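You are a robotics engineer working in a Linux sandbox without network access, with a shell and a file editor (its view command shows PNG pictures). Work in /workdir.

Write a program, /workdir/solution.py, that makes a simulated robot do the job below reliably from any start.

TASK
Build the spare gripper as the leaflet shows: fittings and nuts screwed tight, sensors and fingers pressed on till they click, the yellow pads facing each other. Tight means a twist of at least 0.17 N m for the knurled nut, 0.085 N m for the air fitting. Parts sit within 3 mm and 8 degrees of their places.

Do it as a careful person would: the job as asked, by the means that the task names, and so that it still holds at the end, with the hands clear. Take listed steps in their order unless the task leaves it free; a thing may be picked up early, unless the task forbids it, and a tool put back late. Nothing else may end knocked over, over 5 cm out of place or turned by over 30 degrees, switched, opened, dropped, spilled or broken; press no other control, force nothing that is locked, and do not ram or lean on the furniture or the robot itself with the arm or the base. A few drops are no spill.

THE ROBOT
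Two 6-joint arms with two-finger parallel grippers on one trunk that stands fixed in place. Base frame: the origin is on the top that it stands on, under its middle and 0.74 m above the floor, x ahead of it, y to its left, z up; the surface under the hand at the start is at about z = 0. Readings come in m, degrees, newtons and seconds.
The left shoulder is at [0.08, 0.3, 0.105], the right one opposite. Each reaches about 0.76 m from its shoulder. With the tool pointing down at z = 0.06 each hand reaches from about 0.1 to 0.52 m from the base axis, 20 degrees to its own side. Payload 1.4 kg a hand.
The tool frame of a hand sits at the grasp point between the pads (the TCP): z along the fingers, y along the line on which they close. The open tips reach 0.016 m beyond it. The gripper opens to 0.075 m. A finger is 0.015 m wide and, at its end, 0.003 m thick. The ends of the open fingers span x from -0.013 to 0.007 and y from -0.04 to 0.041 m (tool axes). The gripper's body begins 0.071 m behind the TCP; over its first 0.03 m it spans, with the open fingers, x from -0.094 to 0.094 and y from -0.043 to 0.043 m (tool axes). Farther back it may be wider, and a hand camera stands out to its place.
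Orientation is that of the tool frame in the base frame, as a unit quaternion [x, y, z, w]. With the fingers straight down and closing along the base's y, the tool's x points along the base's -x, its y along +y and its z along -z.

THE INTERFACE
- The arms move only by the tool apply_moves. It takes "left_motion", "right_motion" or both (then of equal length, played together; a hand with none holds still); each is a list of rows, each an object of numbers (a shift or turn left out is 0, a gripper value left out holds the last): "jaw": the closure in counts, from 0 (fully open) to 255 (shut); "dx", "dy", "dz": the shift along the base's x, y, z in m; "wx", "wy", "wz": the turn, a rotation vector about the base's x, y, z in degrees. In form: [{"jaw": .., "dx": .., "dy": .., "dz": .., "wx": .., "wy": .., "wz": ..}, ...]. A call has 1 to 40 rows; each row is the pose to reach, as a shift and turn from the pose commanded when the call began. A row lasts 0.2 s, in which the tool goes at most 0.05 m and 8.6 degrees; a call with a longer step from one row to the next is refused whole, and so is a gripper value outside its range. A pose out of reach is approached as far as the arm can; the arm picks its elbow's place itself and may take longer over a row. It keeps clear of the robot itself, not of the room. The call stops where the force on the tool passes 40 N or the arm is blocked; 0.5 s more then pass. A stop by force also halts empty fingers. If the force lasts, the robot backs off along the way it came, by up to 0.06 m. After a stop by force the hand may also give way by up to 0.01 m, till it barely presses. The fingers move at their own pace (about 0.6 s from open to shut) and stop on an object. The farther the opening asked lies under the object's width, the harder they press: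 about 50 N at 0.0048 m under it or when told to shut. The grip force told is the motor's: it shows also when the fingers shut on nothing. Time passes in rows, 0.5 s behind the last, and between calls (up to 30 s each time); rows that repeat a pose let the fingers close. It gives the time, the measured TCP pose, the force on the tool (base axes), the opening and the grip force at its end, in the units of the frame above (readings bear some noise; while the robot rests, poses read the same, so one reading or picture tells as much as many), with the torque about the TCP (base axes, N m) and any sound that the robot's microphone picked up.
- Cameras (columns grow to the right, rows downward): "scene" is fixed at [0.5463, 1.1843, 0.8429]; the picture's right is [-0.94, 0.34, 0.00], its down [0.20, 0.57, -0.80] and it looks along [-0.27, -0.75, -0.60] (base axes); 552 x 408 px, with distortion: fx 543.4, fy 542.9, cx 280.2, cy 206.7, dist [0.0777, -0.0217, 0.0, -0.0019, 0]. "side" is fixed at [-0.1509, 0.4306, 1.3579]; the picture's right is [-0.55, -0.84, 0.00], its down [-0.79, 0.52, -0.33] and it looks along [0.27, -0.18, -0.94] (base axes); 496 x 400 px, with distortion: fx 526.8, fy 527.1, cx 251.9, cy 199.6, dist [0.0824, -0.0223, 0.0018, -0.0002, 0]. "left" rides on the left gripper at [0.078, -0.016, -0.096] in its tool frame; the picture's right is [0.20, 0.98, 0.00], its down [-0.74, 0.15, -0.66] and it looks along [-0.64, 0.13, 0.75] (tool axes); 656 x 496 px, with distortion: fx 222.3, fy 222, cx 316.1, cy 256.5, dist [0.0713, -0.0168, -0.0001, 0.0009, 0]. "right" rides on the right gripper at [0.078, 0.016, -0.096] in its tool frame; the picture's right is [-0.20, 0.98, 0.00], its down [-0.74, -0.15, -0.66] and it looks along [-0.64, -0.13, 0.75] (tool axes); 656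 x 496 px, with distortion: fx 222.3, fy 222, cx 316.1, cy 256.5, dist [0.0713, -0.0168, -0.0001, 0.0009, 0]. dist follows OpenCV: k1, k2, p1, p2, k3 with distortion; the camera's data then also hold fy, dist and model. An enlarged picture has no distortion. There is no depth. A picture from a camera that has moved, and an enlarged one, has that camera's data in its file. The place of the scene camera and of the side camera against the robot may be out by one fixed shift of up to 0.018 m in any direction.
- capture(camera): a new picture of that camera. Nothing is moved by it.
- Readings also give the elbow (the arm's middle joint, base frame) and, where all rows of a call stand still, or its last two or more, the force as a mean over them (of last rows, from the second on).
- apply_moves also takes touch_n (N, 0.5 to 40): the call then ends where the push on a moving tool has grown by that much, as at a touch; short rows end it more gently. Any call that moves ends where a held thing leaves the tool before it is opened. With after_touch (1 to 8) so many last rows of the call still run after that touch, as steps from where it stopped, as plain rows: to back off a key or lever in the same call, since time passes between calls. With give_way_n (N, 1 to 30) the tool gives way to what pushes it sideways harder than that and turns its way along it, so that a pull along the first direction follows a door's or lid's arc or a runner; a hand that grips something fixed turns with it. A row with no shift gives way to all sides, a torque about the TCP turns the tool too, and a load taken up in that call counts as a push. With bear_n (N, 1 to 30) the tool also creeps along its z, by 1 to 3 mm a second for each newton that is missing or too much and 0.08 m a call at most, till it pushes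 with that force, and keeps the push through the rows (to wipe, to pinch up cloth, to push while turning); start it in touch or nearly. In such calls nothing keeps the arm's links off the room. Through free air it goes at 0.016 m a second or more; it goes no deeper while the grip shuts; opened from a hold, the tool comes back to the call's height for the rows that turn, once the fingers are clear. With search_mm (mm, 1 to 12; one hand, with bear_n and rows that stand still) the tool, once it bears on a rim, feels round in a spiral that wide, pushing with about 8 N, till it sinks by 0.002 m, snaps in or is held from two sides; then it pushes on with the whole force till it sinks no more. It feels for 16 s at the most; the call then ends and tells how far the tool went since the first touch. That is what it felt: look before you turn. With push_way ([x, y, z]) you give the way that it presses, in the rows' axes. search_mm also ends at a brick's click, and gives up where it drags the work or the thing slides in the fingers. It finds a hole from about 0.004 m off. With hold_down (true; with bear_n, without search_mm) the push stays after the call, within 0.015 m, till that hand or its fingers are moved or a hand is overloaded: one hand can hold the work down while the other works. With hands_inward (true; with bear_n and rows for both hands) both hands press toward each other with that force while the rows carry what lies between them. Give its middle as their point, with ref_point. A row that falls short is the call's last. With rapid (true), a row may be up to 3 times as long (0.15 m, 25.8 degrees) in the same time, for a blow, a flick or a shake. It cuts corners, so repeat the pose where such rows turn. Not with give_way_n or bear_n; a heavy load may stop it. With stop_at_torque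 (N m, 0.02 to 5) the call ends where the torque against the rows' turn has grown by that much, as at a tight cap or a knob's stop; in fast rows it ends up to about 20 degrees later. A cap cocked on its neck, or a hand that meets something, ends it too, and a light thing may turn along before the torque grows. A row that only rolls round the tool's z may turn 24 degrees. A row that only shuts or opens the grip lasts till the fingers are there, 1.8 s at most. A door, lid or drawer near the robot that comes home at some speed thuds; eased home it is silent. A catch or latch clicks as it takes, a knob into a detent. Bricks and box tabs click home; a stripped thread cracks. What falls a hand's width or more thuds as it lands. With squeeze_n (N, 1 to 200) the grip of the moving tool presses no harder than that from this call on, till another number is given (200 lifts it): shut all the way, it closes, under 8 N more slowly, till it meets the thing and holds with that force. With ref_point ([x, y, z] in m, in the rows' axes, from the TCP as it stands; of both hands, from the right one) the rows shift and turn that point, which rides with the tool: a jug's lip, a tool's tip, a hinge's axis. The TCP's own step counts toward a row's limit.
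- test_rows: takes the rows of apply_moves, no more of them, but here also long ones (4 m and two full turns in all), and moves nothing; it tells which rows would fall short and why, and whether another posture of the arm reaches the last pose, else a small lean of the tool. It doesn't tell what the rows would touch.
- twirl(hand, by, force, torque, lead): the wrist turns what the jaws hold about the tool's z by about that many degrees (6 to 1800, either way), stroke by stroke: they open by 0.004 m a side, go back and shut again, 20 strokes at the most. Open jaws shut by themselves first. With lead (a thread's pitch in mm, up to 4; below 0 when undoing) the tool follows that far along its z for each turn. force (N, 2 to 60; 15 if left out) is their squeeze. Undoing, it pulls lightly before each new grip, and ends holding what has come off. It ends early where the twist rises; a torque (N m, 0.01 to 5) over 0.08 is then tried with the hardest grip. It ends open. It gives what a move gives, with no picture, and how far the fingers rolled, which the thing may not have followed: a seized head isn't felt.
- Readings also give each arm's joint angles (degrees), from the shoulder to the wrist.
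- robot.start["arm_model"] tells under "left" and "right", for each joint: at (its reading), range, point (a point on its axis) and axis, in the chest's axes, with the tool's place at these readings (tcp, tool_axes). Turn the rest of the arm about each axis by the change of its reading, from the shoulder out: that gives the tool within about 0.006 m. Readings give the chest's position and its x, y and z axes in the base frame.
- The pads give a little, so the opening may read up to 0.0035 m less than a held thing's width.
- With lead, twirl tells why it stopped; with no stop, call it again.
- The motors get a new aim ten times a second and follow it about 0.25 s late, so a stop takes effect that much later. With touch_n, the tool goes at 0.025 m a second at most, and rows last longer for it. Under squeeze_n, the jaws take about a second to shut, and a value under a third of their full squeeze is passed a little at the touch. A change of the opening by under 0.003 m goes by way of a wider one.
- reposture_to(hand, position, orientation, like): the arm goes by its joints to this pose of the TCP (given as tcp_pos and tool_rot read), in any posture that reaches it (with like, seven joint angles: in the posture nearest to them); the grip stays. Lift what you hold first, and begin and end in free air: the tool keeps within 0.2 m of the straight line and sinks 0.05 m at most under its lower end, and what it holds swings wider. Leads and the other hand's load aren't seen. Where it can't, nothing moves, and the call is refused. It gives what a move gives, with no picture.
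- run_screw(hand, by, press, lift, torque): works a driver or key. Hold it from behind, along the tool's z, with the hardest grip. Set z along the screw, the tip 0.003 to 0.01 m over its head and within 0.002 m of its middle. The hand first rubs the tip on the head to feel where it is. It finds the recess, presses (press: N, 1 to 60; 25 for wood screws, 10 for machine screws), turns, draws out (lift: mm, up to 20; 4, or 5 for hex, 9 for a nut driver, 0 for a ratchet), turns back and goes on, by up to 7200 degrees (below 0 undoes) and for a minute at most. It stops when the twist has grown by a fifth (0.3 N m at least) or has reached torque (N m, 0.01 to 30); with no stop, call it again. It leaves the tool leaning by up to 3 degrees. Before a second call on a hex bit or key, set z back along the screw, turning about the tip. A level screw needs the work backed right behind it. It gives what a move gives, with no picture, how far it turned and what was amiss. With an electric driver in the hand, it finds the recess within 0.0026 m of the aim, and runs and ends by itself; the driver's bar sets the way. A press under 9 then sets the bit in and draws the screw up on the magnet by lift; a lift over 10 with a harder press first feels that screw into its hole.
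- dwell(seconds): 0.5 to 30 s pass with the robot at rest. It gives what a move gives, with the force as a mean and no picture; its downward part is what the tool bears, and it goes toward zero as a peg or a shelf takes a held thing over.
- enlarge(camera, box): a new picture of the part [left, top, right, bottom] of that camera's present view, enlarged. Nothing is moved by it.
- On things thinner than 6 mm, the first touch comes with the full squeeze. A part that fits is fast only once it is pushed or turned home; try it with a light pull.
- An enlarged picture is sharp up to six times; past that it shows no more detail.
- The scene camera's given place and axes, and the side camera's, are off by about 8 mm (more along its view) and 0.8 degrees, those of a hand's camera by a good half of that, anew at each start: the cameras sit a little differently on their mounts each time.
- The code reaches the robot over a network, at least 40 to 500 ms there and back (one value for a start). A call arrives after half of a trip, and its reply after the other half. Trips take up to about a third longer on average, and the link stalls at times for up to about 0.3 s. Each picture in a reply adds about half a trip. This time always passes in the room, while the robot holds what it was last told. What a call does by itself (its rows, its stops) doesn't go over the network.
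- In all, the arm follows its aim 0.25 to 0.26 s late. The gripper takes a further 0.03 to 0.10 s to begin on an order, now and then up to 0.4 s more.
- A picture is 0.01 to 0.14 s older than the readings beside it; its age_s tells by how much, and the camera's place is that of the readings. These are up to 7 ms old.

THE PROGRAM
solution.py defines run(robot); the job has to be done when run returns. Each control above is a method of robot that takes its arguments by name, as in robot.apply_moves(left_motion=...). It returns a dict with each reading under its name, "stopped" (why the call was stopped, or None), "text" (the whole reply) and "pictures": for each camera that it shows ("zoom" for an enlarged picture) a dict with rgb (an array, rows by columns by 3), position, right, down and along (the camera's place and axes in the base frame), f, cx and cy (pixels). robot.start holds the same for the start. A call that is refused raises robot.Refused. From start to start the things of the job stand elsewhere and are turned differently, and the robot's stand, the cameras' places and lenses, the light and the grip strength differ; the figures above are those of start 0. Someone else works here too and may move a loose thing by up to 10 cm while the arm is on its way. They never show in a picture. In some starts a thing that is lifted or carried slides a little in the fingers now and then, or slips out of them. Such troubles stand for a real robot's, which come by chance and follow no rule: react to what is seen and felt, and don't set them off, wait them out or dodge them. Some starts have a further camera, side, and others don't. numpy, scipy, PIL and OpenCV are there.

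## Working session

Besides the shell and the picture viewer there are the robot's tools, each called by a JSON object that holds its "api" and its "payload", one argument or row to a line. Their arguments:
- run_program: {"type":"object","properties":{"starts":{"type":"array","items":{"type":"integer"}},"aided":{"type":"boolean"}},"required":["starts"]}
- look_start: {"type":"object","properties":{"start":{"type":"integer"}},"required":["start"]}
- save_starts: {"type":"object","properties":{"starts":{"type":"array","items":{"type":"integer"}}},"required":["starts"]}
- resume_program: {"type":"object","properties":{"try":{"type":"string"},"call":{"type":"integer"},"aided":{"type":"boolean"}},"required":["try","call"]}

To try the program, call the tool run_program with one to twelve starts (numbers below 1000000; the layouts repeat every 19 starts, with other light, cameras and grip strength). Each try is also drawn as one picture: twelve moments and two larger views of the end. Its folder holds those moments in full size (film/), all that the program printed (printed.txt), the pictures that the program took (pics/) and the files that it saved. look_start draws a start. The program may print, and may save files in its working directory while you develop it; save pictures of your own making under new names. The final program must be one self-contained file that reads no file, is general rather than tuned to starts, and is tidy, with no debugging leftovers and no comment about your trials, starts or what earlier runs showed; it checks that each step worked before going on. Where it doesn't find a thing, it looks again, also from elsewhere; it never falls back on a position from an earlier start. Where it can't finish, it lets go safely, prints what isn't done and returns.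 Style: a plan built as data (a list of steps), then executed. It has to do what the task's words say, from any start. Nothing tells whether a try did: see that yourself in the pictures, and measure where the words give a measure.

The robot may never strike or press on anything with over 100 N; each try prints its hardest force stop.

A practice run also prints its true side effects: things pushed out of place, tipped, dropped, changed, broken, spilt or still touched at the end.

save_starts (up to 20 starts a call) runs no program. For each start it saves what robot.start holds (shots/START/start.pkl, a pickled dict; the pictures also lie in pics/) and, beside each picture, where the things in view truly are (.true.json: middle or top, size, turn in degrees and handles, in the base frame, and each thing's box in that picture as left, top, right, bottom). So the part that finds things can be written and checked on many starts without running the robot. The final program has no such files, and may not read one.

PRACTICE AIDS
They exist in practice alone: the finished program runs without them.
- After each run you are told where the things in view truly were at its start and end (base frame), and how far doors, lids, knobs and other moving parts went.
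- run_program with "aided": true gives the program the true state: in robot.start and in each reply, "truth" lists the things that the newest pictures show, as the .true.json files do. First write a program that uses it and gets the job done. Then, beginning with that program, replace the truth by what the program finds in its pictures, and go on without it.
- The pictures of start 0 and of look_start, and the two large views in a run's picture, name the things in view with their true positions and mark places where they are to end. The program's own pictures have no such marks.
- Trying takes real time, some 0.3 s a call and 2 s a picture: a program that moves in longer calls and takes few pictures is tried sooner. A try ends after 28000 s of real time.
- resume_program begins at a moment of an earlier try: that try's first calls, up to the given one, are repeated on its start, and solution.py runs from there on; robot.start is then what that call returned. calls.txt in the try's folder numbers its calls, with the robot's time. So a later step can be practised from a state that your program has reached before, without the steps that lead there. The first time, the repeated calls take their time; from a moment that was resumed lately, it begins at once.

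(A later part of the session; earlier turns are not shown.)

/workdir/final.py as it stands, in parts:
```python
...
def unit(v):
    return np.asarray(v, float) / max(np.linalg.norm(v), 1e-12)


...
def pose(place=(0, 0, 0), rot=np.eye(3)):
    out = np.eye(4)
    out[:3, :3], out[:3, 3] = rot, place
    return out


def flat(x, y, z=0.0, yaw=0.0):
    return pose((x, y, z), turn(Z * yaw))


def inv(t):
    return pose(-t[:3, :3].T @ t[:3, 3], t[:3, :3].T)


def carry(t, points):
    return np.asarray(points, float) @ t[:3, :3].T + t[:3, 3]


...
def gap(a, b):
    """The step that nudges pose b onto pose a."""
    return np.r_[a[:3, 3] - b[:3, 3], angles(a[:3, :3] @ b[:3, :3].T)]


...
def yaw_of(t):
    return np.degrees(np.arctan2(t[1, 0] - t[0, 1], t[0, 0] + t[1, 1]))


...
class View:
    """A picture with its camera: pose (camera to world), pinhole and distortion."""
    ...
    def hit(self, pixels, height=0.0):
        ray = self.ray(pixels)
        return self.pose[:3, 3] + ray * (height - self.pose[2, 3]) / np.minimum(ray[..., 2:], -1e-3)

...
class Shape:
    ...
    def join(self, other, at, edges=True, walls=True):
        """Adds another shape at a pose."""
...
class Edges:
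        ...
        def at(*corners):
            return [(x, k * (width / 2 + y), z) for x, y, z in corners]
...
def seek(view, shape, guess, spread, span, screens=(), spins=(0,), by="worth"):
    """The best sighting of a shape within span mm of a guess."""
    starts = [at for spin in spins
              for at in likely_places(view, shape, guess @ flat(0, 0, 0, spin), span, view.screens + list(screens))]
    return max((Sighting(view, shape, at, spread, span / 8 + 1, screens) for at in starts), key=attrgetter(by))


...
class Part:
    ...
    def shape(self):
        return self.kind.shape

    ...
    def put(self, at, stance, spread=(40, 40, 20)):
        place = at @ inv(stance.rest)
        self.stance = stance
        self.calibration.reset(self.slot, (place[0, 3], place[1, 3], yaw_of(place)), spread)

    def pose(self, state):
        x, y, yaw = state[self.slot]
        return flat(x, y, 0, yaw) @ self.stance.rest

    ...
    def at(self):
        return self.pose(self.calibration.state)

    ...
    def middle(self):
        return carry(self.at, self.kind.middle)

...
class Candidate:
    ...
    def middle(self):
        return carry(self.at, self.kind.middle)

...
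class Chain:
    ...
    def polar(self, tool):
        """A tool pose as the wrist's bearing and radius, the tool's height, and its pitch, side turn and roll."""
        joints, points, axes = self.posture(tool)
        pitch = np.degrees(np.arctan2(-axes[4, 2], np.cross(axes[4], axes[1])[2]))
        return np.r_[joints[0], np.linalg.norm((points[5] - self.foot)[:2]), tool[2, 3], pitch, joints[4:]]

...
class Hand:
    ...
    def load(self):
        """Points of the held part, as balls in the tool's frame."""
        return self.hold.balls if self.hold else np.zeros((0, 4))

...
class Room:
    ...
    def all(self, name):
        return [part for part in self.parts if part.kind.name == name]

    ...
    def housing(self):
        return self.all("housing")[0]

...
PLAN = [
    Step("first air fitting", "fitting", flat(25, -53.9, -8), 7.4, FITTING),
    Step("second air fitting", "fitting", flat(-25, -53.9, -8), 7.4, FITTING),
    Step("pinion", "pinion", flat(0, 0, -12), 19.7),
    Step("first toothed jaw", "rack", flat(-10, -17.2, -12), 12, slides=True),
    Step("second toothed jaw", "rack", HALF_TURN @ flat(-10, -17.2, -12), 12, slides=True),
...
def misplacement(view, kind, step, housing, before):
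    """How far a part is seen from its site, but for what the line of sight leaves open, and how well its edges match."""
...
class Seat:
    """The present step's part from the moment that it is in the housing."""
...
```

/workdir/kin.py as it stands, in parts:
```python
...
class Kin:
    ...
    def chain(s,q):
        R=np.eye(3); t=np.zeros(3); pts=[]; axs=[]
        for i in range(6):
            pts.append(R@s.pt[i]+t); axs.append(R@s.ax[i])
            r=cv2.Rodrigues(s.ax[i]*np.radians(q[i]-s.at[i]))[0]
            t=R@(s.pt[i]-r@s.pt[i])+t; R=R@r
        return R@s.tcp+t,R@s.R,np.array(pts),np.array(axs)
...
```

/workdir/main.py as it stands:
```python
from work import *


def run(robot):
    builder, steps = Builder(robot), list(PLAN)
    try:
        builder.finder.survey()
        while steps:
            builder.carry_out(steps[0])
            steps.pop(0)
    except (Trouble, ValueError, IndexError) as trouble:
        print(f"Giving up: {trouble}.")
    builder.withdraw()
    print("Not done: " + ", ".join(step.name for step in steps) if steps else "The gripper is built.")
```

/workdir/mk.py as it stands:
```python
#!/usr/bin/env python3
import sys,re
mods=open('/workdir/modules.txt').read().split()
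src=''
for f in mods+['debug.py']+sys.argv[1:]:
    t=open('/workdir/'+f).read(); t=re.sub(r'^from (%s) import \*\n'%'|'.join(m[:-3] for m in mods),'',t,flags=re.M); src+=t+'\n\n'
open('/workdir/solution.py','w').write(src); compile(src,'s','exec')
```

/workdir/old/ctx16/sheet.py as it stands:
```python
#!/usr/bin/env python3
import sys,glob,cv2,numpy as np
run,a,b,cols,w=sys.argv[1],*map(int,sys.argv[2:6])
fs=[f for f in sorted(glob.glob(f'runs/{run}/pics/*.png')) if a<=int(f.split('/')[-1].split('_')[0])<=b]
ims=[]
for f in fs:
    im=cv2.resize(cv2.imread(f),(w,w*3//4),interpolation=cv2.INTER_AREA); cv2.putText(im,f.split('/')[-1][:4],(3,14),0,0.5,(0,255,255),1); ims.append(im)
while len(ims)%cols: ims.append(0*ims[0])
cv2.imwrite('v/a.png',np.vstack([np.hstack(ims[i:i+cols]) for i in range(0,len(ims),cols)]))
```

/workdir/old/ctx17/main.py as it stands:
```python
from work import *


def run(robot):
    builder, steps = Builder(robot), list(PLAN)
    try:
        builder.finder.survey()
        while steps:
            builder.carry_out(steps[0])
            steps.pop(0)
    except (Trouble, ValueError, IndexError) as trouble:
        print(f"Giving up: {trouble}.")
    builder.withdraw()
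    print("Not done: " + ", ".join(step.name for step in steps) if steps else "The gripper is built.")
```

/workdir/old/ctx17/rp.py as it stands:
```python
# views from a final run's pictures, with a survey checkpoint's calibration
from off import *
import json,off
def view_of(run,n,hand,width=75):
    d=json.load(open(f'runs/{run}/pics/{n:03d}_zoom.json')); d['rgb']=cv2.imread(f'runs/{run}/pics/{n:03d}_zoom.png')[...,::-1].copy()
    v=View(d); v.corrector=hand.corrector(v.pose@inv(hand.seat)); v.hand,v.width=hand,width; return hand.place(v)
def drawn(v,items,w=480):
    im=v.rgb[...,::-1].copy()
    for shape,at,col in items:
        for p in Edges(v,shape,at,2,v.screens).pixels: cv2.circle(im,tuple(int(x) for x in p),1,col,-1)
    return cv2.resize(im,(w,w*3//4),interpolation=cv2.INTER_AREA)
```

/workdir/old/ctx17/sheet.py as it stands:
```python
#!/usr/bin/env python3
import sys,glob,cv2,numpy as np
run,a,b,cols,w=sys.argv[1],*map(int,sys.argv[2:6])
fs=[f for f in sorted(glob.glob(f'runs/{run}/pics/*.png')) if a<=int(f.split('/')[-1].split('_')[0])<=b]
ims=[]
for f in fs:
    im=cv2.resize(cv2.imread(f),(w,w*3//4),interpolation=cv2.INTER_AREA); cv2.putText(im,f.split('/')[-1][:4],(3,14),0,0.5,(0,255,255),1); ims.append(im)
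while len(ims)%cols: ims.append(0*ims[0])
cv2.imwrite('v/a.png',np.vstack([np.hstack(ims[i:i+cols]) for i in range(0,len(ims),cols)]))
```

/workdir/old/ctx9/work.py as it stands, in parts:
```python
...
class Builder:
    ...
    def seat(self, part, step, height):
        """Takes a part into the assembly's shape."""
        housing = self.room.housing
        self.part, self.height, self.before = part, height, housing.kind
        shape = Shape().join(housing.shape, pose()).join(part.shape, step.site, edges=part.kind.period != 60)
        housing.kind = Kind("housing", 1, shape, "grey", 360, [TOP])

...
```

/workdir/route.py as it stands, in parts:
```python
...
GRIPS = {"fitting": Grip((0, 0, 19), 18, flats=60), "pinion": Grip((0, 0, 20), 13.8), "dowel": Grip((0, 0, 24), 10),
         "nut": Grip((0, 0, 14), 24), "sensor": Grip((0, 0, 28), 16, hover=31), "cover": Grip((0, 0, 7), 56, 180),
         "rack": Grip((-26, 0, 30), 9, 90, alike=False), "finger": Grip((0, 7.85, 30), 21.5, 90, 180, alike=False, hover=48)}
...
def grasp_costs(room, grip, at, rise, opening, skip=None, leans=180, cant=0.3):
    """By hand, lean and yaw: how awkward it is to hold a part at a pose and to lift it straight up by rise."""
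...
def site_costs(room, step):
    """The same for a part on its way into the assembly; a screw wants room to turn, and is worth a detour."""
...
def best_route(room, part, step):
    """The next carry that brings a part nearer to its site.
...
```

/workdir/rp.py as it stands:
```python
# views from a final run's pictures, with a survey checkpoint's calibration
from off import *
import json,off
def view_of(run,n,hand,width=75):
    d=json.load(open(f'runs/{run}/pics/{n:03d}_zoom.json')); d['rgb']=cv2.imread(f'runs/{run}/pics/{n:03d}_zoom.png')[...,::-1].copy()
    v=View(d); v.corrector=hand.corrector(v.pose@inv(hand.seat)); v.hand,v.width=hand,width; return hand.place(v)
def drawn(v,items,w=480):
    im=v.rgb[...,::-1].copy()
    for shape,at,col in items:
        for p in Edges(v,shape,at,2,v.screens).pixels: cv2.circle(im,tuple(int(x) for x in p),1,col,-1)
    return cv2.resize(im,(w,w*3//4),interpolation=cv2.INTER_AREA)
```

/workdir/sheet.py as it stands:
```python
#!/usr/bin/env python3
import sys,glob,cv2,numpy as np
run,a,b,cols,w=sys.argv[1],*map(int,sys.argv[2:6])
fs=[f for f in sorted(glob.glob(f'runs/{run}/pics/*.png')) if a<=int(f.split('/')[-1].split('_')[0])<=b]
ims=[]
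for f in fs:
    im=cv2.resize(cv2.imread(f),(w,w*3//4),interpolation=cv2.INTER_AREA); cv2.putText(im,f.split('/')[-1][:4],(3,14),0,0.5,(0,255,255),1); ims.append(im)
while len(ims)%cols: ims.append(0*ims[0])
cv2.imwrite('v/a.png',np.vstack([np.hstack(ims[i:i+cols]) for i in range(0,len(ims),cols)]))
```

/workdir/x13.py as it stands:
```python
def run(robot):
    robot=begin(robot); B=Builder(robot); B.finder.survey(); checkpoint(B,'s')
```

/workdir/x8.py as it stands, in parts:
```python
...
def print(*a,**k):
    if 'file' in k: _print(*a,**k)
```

View /workdir/runs/049_start372/film.png

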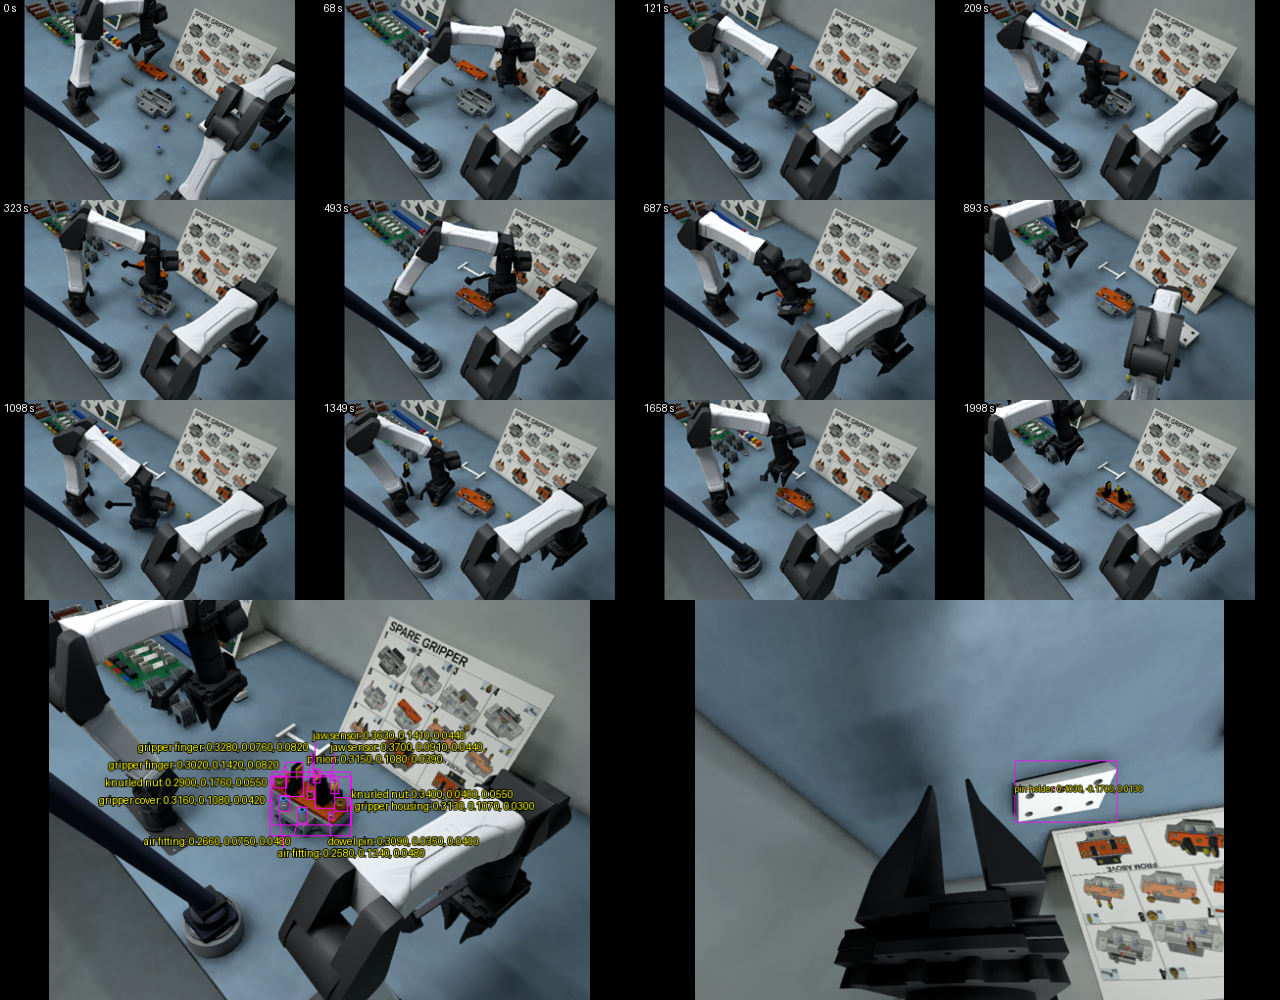

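```bash
cd /workdir
mkdir -p old/ctx17/m049 && cp $(cat modules.txt) main.py old/ctx17/m049/ && ./mk.py x13.py && ls runs/049_start373/pics | grep png | sort -n | tail -28 | tr '\n' ' ' && ./sheet.py 049_start373 890 1000 5 256
```

```text
814_zoom.png 827_zoom.png 829_zoom.png 833_zoom.png 841_zoom.png 843_zoom.png 848_zoom.png 852_zoom.png 861_zoom.png 871_zoom.png 873_zoom.png 877_zoom.png 881_zoom.png 883_zoom.png 887_zoom.png 900_zoom.png 903_zoom.png 905_zoom.png 910_zoom.png 914_zoom.png 916_zoom.png 920_zoom.png 925_zoom.png 932_zoom.png 939_zoom.png 947_zoom.png 954_zoom.png 957_zoom.png 
```

{"api": "run_program", "payload": {
  "starts": [372,373],
  "aided": true
}}

```text
start 372: the program ran to its end; ended at 45 s after 38 calls; force stops 0; side effects: none; picture: runs/050_start372/film.png
truly, at the start (base frame, m): gripper housing middle [0.314, 0.106, 0.03], turned -81.0 degrees; pinion middle [0.494, 0.174, 0.013], turned -143.0 degrees; gripper cover middle [0.452, 0.291, 0.016], turned -84.0 degrees; toothed jaw middle [0.315, 0.308, 0.018], turned 94.0 degrees; dowel pin middle [0.497, -0.028, 0.014], turned 45.0 degrees; toothed jaw middle [0.444, 0.437, 0.018], turned 78.0 degrees; dowel pin middle [0.207, 0.037, 0.014], turned 12.0 degrees; gripper finger middle [0.2, 0.481, 0.034], turned -65.0 degrees; knurled nut middle [0.259, -0.02, 0.009], turned 114.0 degrees; air fitting middle [0.46, 0.08, 0.018], turned -64.0 degrees; jaw sensor middle [0.363, -0.045, 0.024], turned 138.0 degrees; gripper finger middle [0.148, 0.358, 0.034], turned 158.0 degrees; knurled nut middle [0.445, -0.302, 0.009], turned -168.0 degrees; air fitting middle [0.17, -0.08, 0.018], turned -86.0 degrees; jaw sensor middle [0.119, -0.185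, 0.024], turned -43.0 degrees; cover rest middle [0.452, 0.291, 0.006], turned -84.0 degrees
truly, at the end (base frame, m): gripper housing middle [0.314, 0.106, 0.03], turned -81.0 degrees; pinion middle [0.494, 0.174, 0.013], turned -143.0 degrees; gripper cover middle [0.452, 0.291, 0.016], turned -84.0 degrees; toothed jaw middle [0.315, 0.308, 0.018], turned 94.0 degrees; dowel pin middle [0.497, -0.028, 0.014], turned 45.0 degrees; toothed jaw middle [0.444, 0.437, 0.018], turned 78.0 degrees; dowel pin middle [0.207, 0.037, 0.014], turned 12.0 degrees; gripper finger middle [0.2, 0.481, 0.034], turned -65.0 degrees; knurled nut middle [0.259, -0.02, 0.009], turned 114.0 degrees; air fitting middle [0.46, 0.08, 0.018], turned -64.0 degrees; jaw sensor middle [0.363, -0.045, 0.024], turned 138.0 degrees; gripper finger middle [0.148, 0.358, 0.034], turned 158.0 degrees; knurled nut middle [0.445, -0.302, 0.009], turned -168.0 degrees; air fitting middle [0.17, -0.08, 0.018], turned -86.0 degrees; pin holder middle [0.403, -0.17, 0.013], turned -90.0 degrees; cover rest middle [0.452, 0.291, 0.006], turned -84.0 degrees

start 373: the program ran to its end; ended at 87 s after 48 calls; force stops 0; side effects: none; picture: runs/050_start373/film.png
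truly, at the start (base frame, m): gripper housing middle [0.352, 0.186, 0.03], turned -79.0 degrees; pinion middle [0.339, 0.024, 0.013], turned -92.0 degrees; gripper cover middle [0.426, 0.453, 0.016], turned -95.0 degrees; toothed jaw middle [0.32, 0.533, 0.018], turned 176.0 degrees; dowel pin middle [0.409, -0.18, 0.014], turned -163.0 degrees; toothed jaw middle [0.289, 0.374, 0.018], turned 116.0 degrees; dowel pin middle [0.278, -0.193, 0.014], turned -32.0 degrees; gripper finger middle [0.183, 0.353, 0.034], turned -1.0 degrees; knurled nut middle [0.196, -0.101, 0.009], turned -173.0 degrees; air fitting middle [0.208, 0.004, 0.018], turned -145.0 degrees; jaw sensor middle [0.484, 0.123, 0.024], turned 72.0 degrees; gripper finger middle [0.462, 0.309, 0.034], turned -2.0 degrees; knurled nut middle [0.145, 0.005, 0.009], turned -121.0 degrees; air fitting middle [0.463, -0.097, 0.018], turned -36.0 degrees; jaw sensor middle [0.262, -0.079, 0.024], turned 21.0 degrees; cover rest middle [0.426, 0.453, 0.006], turned -95.0 degrees
truly, at the end (base frame, m): gripper housing middle [0.352, 0.186, 0.03], turned -79.0 degrees; pinion middle [0.339, 0.024, 0.013], turned -92.0 degrees; gripper cover middle [0.426, 0.453, 0.016], turned -95.0 degrees; toothed jaw middle [0.32, 0.533, 0.018], turned 176.0 degrees; dowel pin middle [0.409, -0.18, 0.014], turned -163.0 degrees; toothed jaw middle [0.289, 0.374, 0.018], turned 116.0 degrees; dowel pin middle [0.278, -0.193, 0.014], turned -32.0 degrees; gripper finger middle [0.183, 0.353, 0.034], turned -1.0 degrees; knurled nut middle [0.196, -0.101, 0.009], turned -173.0 degrees; air fitting middle [0.208, 0.004, 0.018], turned -145.0 degrees; jaw sensor middle [0.484, 0.123, 0.024], turned 72.0 degrees;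 gripper finger middle [0.462, 0.309, 0.034], turned -2.0 degrees; knurled nut middle [0.145, 0.005, 0.009], turned -121.0 degrees; air fitting middle [0.463, -0.097, 0.018], turned -36.0 degrees; jaw sensor middle [0.262, -0.079, 0.024], turned 21.0 degrees; heat sink middle [0.283, 0.658, 0.027], turned -86.0 degrees
```

View /workdir/v/a.png

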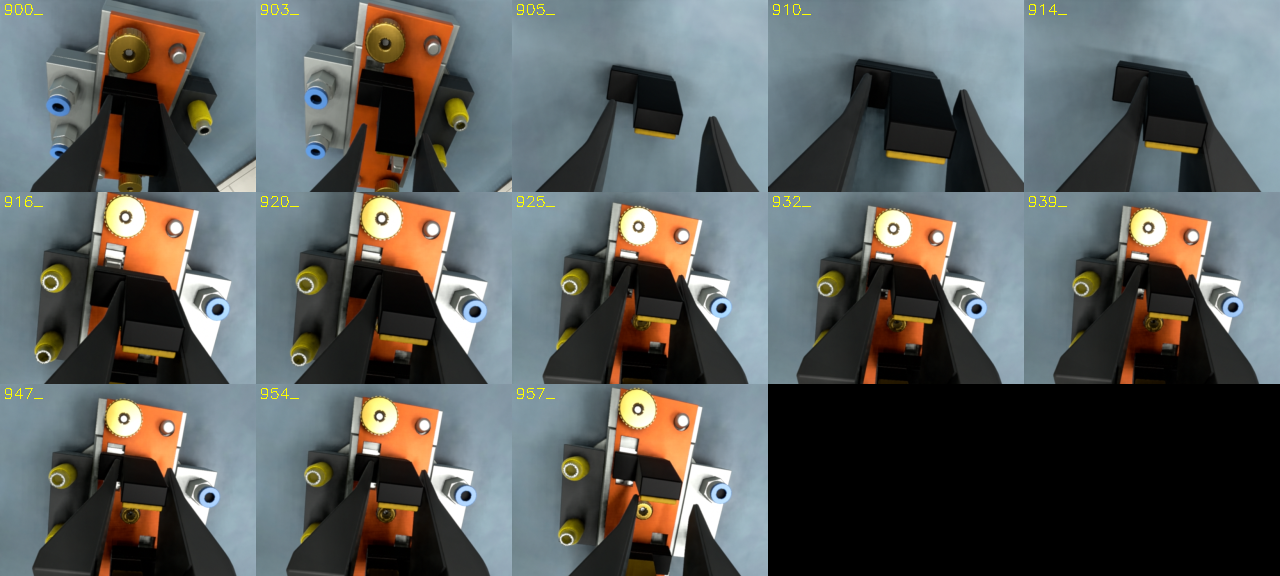

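```bash
cd /workdir && export OMP_NUM_THREADS=1 && grep -n "def finger_shape" -A14 shapes.py && grep -n "def rack_shape" -A10 shapes.py && cat > t105.py <<'E'
from rp import *
B=load('runs/050_start373/ck_s.pk')[1]; room=B.room; L=room.hands[0]; H=room.housing
for step in PLAN: seat=Seat(room.all(step.kind)[0],step,H,None)
ims=[]
for n in (947,954,957):
    v=view_of('049_start373',n,L,30.5)
    s=seek(v,H.shape,H.at,(3,3,3,1,1,3),14,[],(0,-6,6),"match"); s=seek(v,H.shape,s.at,(3,3,3,1,1,3),8,by="match"); housing=s.at
    f=seek(v,seat.part.shape,housing@step.site,(1.5,1.5,2,0.7,0.7,6),4,[(seat.before.shape,housing,-0.6)],(0,),"match")
    print(n,round(s.match,2),gap(s.at,H.at),misplacement(v,seat.part.kind,step,housing,seat.before.shape),'raw',gap(inv(housing)@f.at,step.site),'ray',unit(carry(inv(housing),v.pose[:3,3])-step.site[:3,3]))
    s2=seek(v,seat.before.shape,s.at,(3,3,3,1,1,3),8,[(seat.part.shape,housing@step.site,3)],by="match"); 
    print('    without the part',round(s2.match,2),gap(s2.at,s.at),misplacement(v,seat.part.kind,step,s2.at,seat.before.shape))
    ims.append(drawn(v,[(H.shape,housing,(255,0,0)),(seat.part.shape,f.at,(0,255,0))],640))
cv2.imwrite('v/a.png',np.hstack(ims[1:]))
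E
python t105.py; grep -h -E "\] (centre|CHECK (finger|rack))" runs/036_start30[4-7]/log.txt | head -40
```

```text
63:def finger_shape():
64-    s = Shape(1.2).paint("yellow").block(7.8, 10.4, -1.95, 17.6, 40, 67, "tsb")
65-    s.paint("black").block(-10.15, 7.8, -18.5, 18.5, 0, 20.8, "tsb")
66-    root = [(-10.15, -2.9, 20.8), (7.8, -2.9, 20.8), (7.8, 18.6, 20.8), (-10.15, 18.6, 20.8)]
67-    tip = [(-2.7, -2.9, 68), (7.8, -2.9, 68), (7.8, 18.6, 68), (-2.7, 18.6, 68)]
68-    for a, b in zip(root, tip):
69-        s.line(a, b)
70-    waist = list(0.6 * np.array(root) + 0.4 * np.array(tip))
71-    return s.loop(tip).solid(root + waist).solid(waist + tip)
72-
73-
74-def holder_shape():
75-    s = Shape(2.0).block(-66, 66, -42, 42, 0, 26, "tsb")
76-    for x in (-48, 0, 48):
77-        s.ring(6.5, 26, x, -24).ring(6.5, 26, x, 24)
45:def rack_shape():
46-    s = Shape(1.0).paint("steel").block(-38, 38, -7.2, 7.2, 0, 11.5, "tsb").block(-32.8, -19.2, -5.3, 5.3, 11.5, 21.5, "st")
47-    return s.block(-30.5, -21.5, -4.5, 4.5, 21.5, 35, "st").block(-29, -23, -3, 3, 35, 36, "t")
48-
49-
50-def dowel_shape():
51-    return Shape(0.6).paint("steel").barrel(5, 1.2, 26.7, edges="stb").ring(3.7, 28).barrel(3.7, 0, 28, edges="")
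52-
53-
54-def nut_shape():
55-    return Shape(0.7).paint("brass").barrel(12.1, 6.3, 17.8, edges="stb").ring(3.4, 18).barrel(7.5, 0, 6.3, edges="sb")
947 0.6 [ 0.51  5.45  0.57 -0.17 -0.55  0.15] (array([ 1.71,  0.56, -0.46]), 0.7060495354748548) raw [ 1.39  0.45 -2.73 -0.28 -0.3   0.46] ray [0.14 0.05 0.99]
    without the part 0.6 [ 0.06  0.03 -0.18 -0.11  0.13 -0.03] (array([ 1.72,  0.47, -0.43]), 0.7054444665584785)
954 0.61 [ 0.55  5.74  0.38 -0.13 -0.53  0.13] (array([-0.83,  0.28, -0.33]), 0.6788207678111272) raw [-1.1   0.18 -2.6  -0.15 -0.08  1.11] ray [0.12 0.04 0.99]
    without the part 0.61 [ 0.04  0.03 -0.06 -0.08  0.1  -0.01] (array([-0.7 ,  0.22, -0.33]), 0.6797023363615609)
957 0.63 [ 0.56  3.39  1.92  0.37 -0.5  -0.12] (array([-1.99,  0.04, -0.47]), 0.7194651029902881) raw [-2.2  -0.12 -3.98  1.72 -1.84  1.26] ray [0.06 0.05 1.  ]
    without the part 0.63 [ 0.02  0.    0.02  0.   -0.01  0.01] (array([-1.98,  0.02, -0.47]), 0.7200754992481289)
[282 512s] centre [ 1.09 -0.85 -1.12] 0.67 TRUE [ 1.3 -0.5  0. ] yaw 0 tilt 0 H [0.362, 0.182] -91.0
[288 519s] centre [ 1.09 -0.82 -1.07] 0.68 TRUE [ 1.3 -0.5  0. ] yaw 0 tilt 0 H [0.362, 0.182] -91.0
[292 524s] centre [ 1.07 -0.8  -1.04] 0.69 TRUE [ 1.3 -0.5  0. ] yaw 0 tilt 0 H [0.362, 0.182] -91.0
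[296 529s] centre [ 1.04 -0.82 -1.06] 0.68 TRUE [ 1.3 -0.5  0. ] yaw 0 tilt 0 H [0.362, 0.182] -91.0
[300 534s] centre [0.92 0.11 0.33] 0.71 TRUE [ 1.3 -0.5  0. ] yaw 0 tilt 0 H [0.362, 0.182] -91.0
[303 538s] CHECK rack [0.97 0.25 0.45] 0.59 TRUE [ 1.3 -0.5  0. ] yaw 0 tilt 0 H [0.362, 0.182] -91.0
[330 584s] centre [0.63 0.21 0.14] 0.6 TRUE [0.6 0.5 0. ] yaw 0 tilt 0 H [0.362, 0.182] -91.0
[333 588s] CHECK rack [ 0.64 -0.02  0.09] 0.66 TRUE [0.6 0.5 0. ] yaw 0 tilt 0 H [0.362, 0.182] -91.0
[934 1559s] centre [ 0.95  0.57 -0.4 ] 0.66 TRUE [2.1 0.4 0. ] yaw 0 tilt 0 H [0.361, 0.183] -90.0
[940 1567s] centre [ 1.28  1.01 -0.74] 0.75 TRUE [ 3.1  1.4 -1. ] yaw 0 tilt 2 H [0.361, 0.183] -90.0
[947 1576s] centre [ 1.34  0.84 -0.65] 0.75 TRUE [ 3.1  1.4 -1. ] yaw 0 tilt 2 H [0.361, 0.183] -90.0
[954 1585s] centre [ 1.19  0.89 -0.64] 0.75 TRUE [ 3.1  1.4 -1. ] yaw 0 tilt 2 H [0.361, 0.183] -90.0
[961 1593s] centre [ 1.06  0.86 -0.6 ] 0.76 TRUE [ 2.1  1.4 -1. ] yaw -1 tilt 2 H [0.361, 0.183] -90.0
[964 1598s] CHECK finger [ 1.14  0.21 -0.38] 0.8 TRUE [2.1 0.4 0. ] yaw -1 tilt 0 H [0.361, 0.183] -90.0
[1008 1662s] centre [ 0.91  0.13 -0.39] 0.66 TRUE [ 1.9 -0.4  0. ] yaw 0 tilt 0 H [0.361, 0.183] -90.0
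[1015 1671s] centre [ 0.93 -0.11 -0.31] 0.61 TRUE [ 1.9 -0.4  0. ] yaw 0 tilt 0 H [0.361, 0.183] -90.0
[1022 1680s] centre [ 0.9   0.23 -0.44] 0.73 TRUE [ 1.9 -0.4  0. ] yaw 0 tilt 0 H [0.361, 0.183] -90.0
[1025 1684s] CHECK finger [ 1.45  0.19 -0.65] 0.73 TRUE [ 1.9 -0.4  0. ] yaw 0 tilt 0 H [0.361, 0.183] -90.0
[308 470s] centre [ 1.51 -0.8  -1.06] 0.71 TRUE [ 1.7 -0.2  0. ] yaw 0 tilt 0 H [0.389, 0.03] -179.0
[315 477s] centre [ 1.41 -0.7  -0.88] 0.7 TRUE [ 1.7 -0.2  0. ] yaw 0 tilt 0 H [0.389, 0.03] -179.0
[321 482s] centre [-0.05  0.24  0.45] 0.7 TRUE [-0.3 -0.1  0. ] yaw 0 tilt 0 H [0.389, 0.03] -179.0
[324 485s] CHECK rack [0.07 0.34 0.47] 0.63 TRUE [-0.3 -0.1  0. ] yaw 0 tilt 0 H [0.389, 0.03] -179.0
[369 542s] centre [ 4.65 -0.07 -1.12] 0.56 TRUE [6.3 0.  0. ] yaw -1 tilt 0 H [0.389, 0.03] -179.0
[376 548s] centre [ 2.65  0.61 -0.28] 0.64 TRUE [3.3 0.1 0. ] yaw 0 tilt 0 H [0.389, 0.03] -179.0
[382 554s] centre [-1.24  0.5  -0.18] 0.6 TRUE [0.3 0.1 0. ] yaw 0 tilt 0 H [0.389, 0.03] -179.0
[389 560s] centre [-0.18  0.79  0.02] 0.6 TRUE [0.3 0.1 0. ] yaw 0 tilt 0 H [0.389, 0.03] -179.0
[392 563s] CHECK rack [-0.03  0.42  0.2 ] 0.6 TRUE [0.3 0.1 0. ] yaw 0 tilt 0 H [0.389, 0.03] -179.0
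[981 1350s] centre [-0.33 -0.11  0.03] 0.77 TRUE [ 1.1 -0.6  0. ] yaw 0 tilt 0 H [0.389, 0.031] 180.0
[984 1354s] CHECK finger [-0.03  0.07 -0.18] 0.85 TRUE [ 1.1 -0.6  0. ] yaw 0 tilt 0 H [0.389, 0.031] 180.0
[1020 1396s] centre [ 0.53 -0.16 -0.18] 0.72 TRUE [ 0.9 -0.4  0. ] yaw 0 tilt 0 H [0.389, 0.031] 180.0
[1023 1399s] CHECK finger [ 0.55 -0.13 -0.26] 0.8 TRUE [ 0.9 -0.4  0. ] yaw 0 tilt 0 H [0.389, 0.031] 180.0
[253 433s] centre [ 0.97  0.1  -0.1 ] 0.59 TRUE [0.8 0.4 0. ] yaw -1 tilt 0 H [0.276, 0.004] 73.0
[260 440s] centre [ 0.88  0.01 -0.08] 0.58 TRUE [0.8 0.4 0. ] yaw -1 tilt 0 H [0.276, 0.004] 73.0
[263 443s] CHECK rack [ 1.07 -0.54  0.14] 0.61 TRUE [0.8 0.4 0. ] yaw -1 tilt 0 H [0.276, 0.004] 73.0
[290 480s] centre [-0.99  0.2   0.1 ] 0.57 TRUE [-1.3 -0.3  0. ] yaw -1 tilt 0 H [0.276, 0.004] 73.0
[296 486s] centre [-0.72  0.88 -0.05] 0.62 TRUE [-0.3 -0.   0. ] yaw -1 tilt 0 H [0.276, 0.004] 73.0
[299 489s] CHECK rack [-0.74 -0.43  0.33] 0.59 TRUE [-0.3 -0.   0. ] yaw -1 tilt 0 H [0.276, 0.004] 73.0
[727 1164s] centre [ 1.24  0.03 -0.26] 0.66 TRUE [ 2.4 -0.4  0. ] yaw 1 tilt 0 H [0.276, 0.004] 73.0
[734 1172s] centre [ 1.15 -0.13 -0.16] 0.66 TRUE [ 2.4 -0.4  0. ] yaw 1 tilt 0 H [0.276, 0.004] 73.0
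[738 1176s] centre [ 1.21 -0.19 -0.17] 0.66 TRUE [ 2.4 -0.4  0. ] yaw 1 tilt 0 H [0.276, 0.004] 73.0
```

View /workdir/v/a.png

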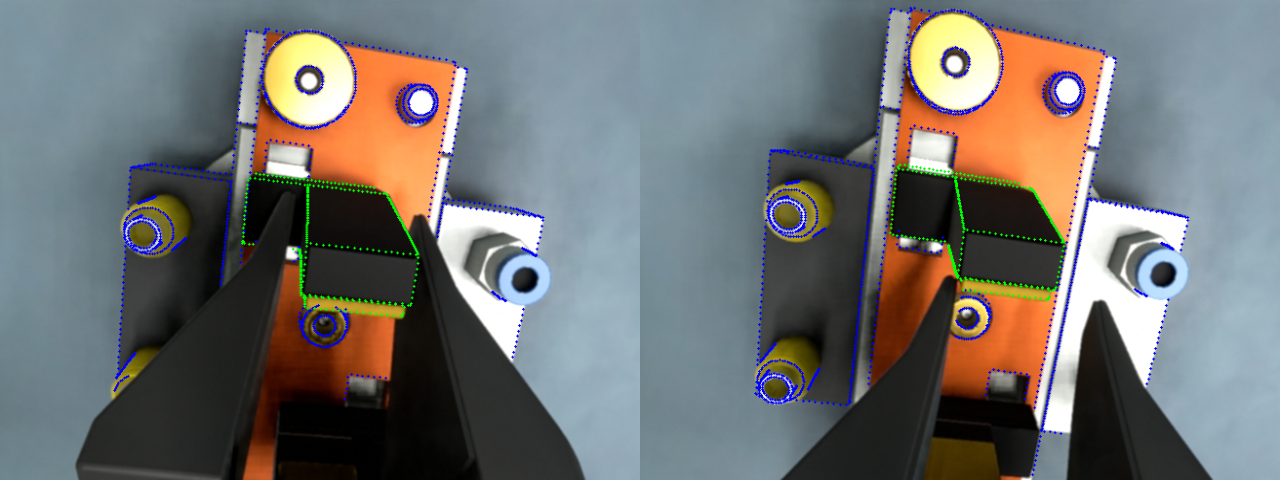

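```bash
cd /workdir && export OMP_NUM_THREADS=1 && grep -h "CHECK finger" runs/03[4-9]*/log.txt runs/04*/log.txt | sed 's/.*CHECK finger \[ *//' | awk '{print ($1<0?-$1:$1)}' | sort -n | tr '\n' ' '; cat > t106.py <<'E'
from rp import *
import sys
B=load('runs/050_start372/ck_s.pk')[1]; room=B.room
fs=sorted(int(f.split('/')[-1].split('_')[0]) for f in glob.glob('runs/049_start372/pics/*_zoom.png'))
out=[]
for n in fs:
    if 530<=n<=860 or 1380<=n<=1460 or 1660<n<1800:
        d=json.load(open(f'runs/049_start372/pics/{n:03d}_zoom.json')); d['rgb']=cv2.imread(f'runs/049_start372/pics/{n:03d}_zoom.png'); v=View(d)
        h=v.hit(np.array([v.rgb.shape[1::-1]])/2.)[0]
        out.append(f'{n}:({h[0]:.0f},{h[1]:.0f})')
print(' '.join(out))
E
python t106.py; ./sheet.py 049_start372 700 830 7 183
```

```text
0.03 0.03 0.05 0.15 0.17 0.21 0.25 0.26 0.3 0.32 0.34 0.39 0.41 0.48 0.49 0.5 0.55 0.6 0.62 0.63 0.65 0.66 0.74 0.79 0.81 0.83 0.83 0.88 0.92 1.04 1.08 1.1 1.1 1.14 1.45 533:(312,59) 535:(349,87) 539:(314,59) 541:(349,86) 545:(314,58) 547:(349,87) 551:(314,59) 554:(349,86) 564:(347,61) 567:(446,-303) 570:(449,-304) 574:(458,-309) 579:(386,-119) 582:(433,-145) 584:(307,-180) 587:(373,-79) 590:(522,-230) 592:(359,-237) 594:(222,-231) 596:(321,-90) 598:(383,26) 602:(253,-41) 604:(473,-40) 607:(421,-302) 609:(422,-300) 612:(425,-299) 616:(439,-301) 618:(270,-239) 627:(255,-225) 630:(256,-222) 635:(272,-223) 637:(270,-235) 645:(253,-226) 648:(255,-223) 653:(273,-226) 655:(273,-227) 664:(251,-226) 667:(254,-224) 675:(275,-228) 677:(274,-229) 687:(252,-227) 690:(254,-226) 695:(272,-230) 697:(273,-230) 705:(253,-227) 708:(256,-225) 712:(273,-231) 714:(272,-230) 724:(253,-226) 727:(251,-225) 730:(253,-222) 734:(266,-212) 736:(267,-244) 744:(252,-225) 746:(250,-224) 749:(253,-220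) 753:(264,-210) 755:(266,-211) 763:(252,-225) 766:(254,-223) 771:(266,-213) 773:(267,-211) 781:(252,-225) 784:(253,-223) 789:(266,-213) 791:(266,-212) 799:(251,-225) 802:(253,-223) 806:(264,-213) 808:(264,-242) 817:(250,-225) 820:(251,-219) 826:(265,-205) 828:(265,-208) 838:(251,-225) 840:(253,-226) 843:(256,-227) 849:(271,-240) 851:(267,-42) 1382:(208,242) 1384:(189,212) 1392:(190,234) 1394:(192,235) 1396:(191,236) 1399:(195,238) 1403:(211,246) 1407:(213,220) 1409:(106,171) 1411:(139,285) 1414:(266,297) 1416:(243,167) 1420:(246,167) 1425:(253,150) 1427:(307,177) 1432:(309,178) 1435:(308,178) 1445:(288,132) 1447:(311,182) 1453:(286,130) 1455:(311,181) 1666:(151,362) 1668:(176,239) 1677:(176,242) 1681:(182,246) 1685:(191,260) 1687:(191,261) 1695:(179,243) 1698:(183,248) 1703:(191,261) 1705:(190,261) 1713:(178,243) 1716:(182,248) 1720:(189,263) 1722:(189,261) 1731:(177,244) 1734:(182,249) 1738:(190,265) 1740:(191,262) 1748:(178,245) 1751:(183,249) 1756:(192,263) 1758:(190,262) 1768:(167,225) 1772:(168,221) 1776:(161,207) 1778:(177,87) 1786:(153,60) 1789:(154,50) 1793:(155,36) 1795:(260,-7)
```

View /workdir/v/a.png

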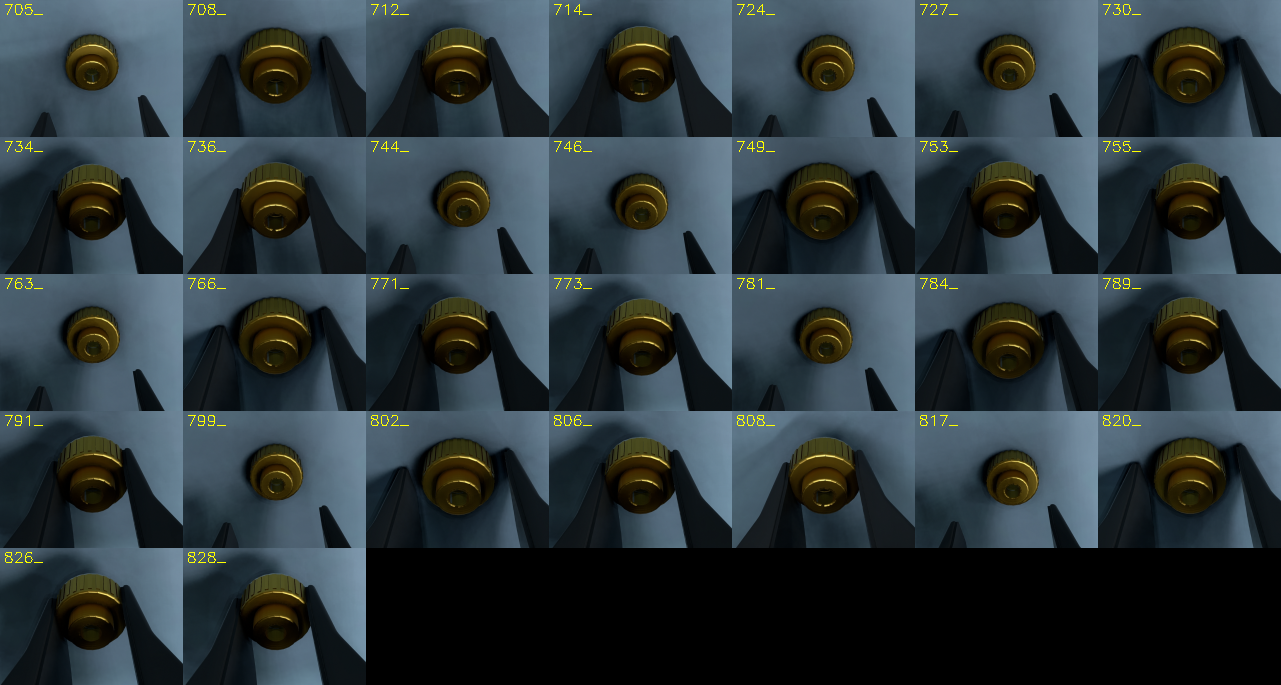

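```bash
cd /workdir && export OMP_NUM_THREADS=1 && cat > t107.py <<'E'
from off import *
import time
B=load('runs/050_start372/ck_s.pk')[1]; room=B.room; H=room.housing
def upto(a,b):
    for step in PLAN[a:b]:
        p=max(room.all(step.kind),key=lambda p:p.middle[1]); Seat(p,step,H,None); room.parts.remove(p)
def show(part,step):
    grip=GRIPS[part.kind.name]
    here=grasp_costs(room,grip,part.at,10,grip.opening,part); r=best_route(room,part,step)
    print(part.middle.round(),'yaw',round(yaw_of(part.at)),'stance',(part.kind.stances+[part.stance]).index(part.stance),'cost',round(r.cost),r.hand.side,'pinch' if r.goal is None else (r.stance and (carry(r.goal,part.kind.middle).round(),part.kind.stances.index(r.stance))),r.hand.chain.polar(part.at@r.grasp).round())
    print('   ',here.min(-1).round())
    return r
upto(0,9)
part=room.all('nut')[0]; st=part.kind.stances[2]
for xy in ((421,-302),(252,-225),(250,-45),(190,235)):
    part.put(flat(*xy,0,0)@st.rest,st); show(part,PLAN[9])
upto(9,13)
part=room.all('finger')[0]; print(site_costs(room,PLAN[13])[:,:7,::2].round().transpose(0,2,1))
for i in range(4):
    r=show(part,PLAN[13])
    if r.stance: part.put(r.goal,r.stance)
    else: break
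E
python t107.py; ./sheet.py 049_start372 1654 1815 8 160
```

```text
[ 421. -302.    9.] yaw 0 stance 2 cost 80 right pinch [ -1. 405.  16.  -0.   0.  -9.]
    [[inf inf inf inf inf inf inf inf inf inf inf inf inf inf inf]
 [inf inf inf inf inf inf inf inf inf inf inf inf inf inf 11.]]
[ 252. -225.    9.] yaw 0 stance 2 cost 80 right pinch [ 19. 250.  16.   0.  -0.  -9.]
    [[inf inf inf inf inf inf inf inf inf inf inf inf inf inf 12.]
 [inf inf inf inf inf inf inf inf inf inf inf inf inf inf 12.]]
[250. -45.   9.] yaw 0 stance 2 cost 80 right pinch [ 53. 362.  16.   0.  -0.  -3.]
    [[inf inf inf inf inf inf inf inf inf inf inf inf inf inf 11.]
 [inf inf inf inf inf inf inf inf inf inf inf inf inf inf 11.]]
[190. 235.   9.] yaw 0 stance 2 cost 81 left pinch [-14. 173.  16.  -0.   0.  44.]
    [[ inf  inf  inf  inf  inf  inf  inf  inf  inf  inf  inf  inf  inf  inf 132.]
 [ inf  inf  inf  inf  inf  inf  inf  inf  inf  inf  inf  inf  inf  inf  13.]]
[[[inf inf inf inf inf inf inf]
  [ 2.  3. 19.  5. inf  8. inf]]

 [[inf inf inf  6. inf  8. inf]
  [inf inf inf inf inf inf inf]]]
[148. 357.  34.] yaw 159 stance 0 cost 91 left pinch [ 52. 200.  64.  24.  -7.  16.]
    [[inf inf inf inf 90. inf  9. inf  9. inf 12. inf inf inf inf]
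 [inf inf inf inf inf inf inf inf inf inf inf inf inf inf inf]]
```

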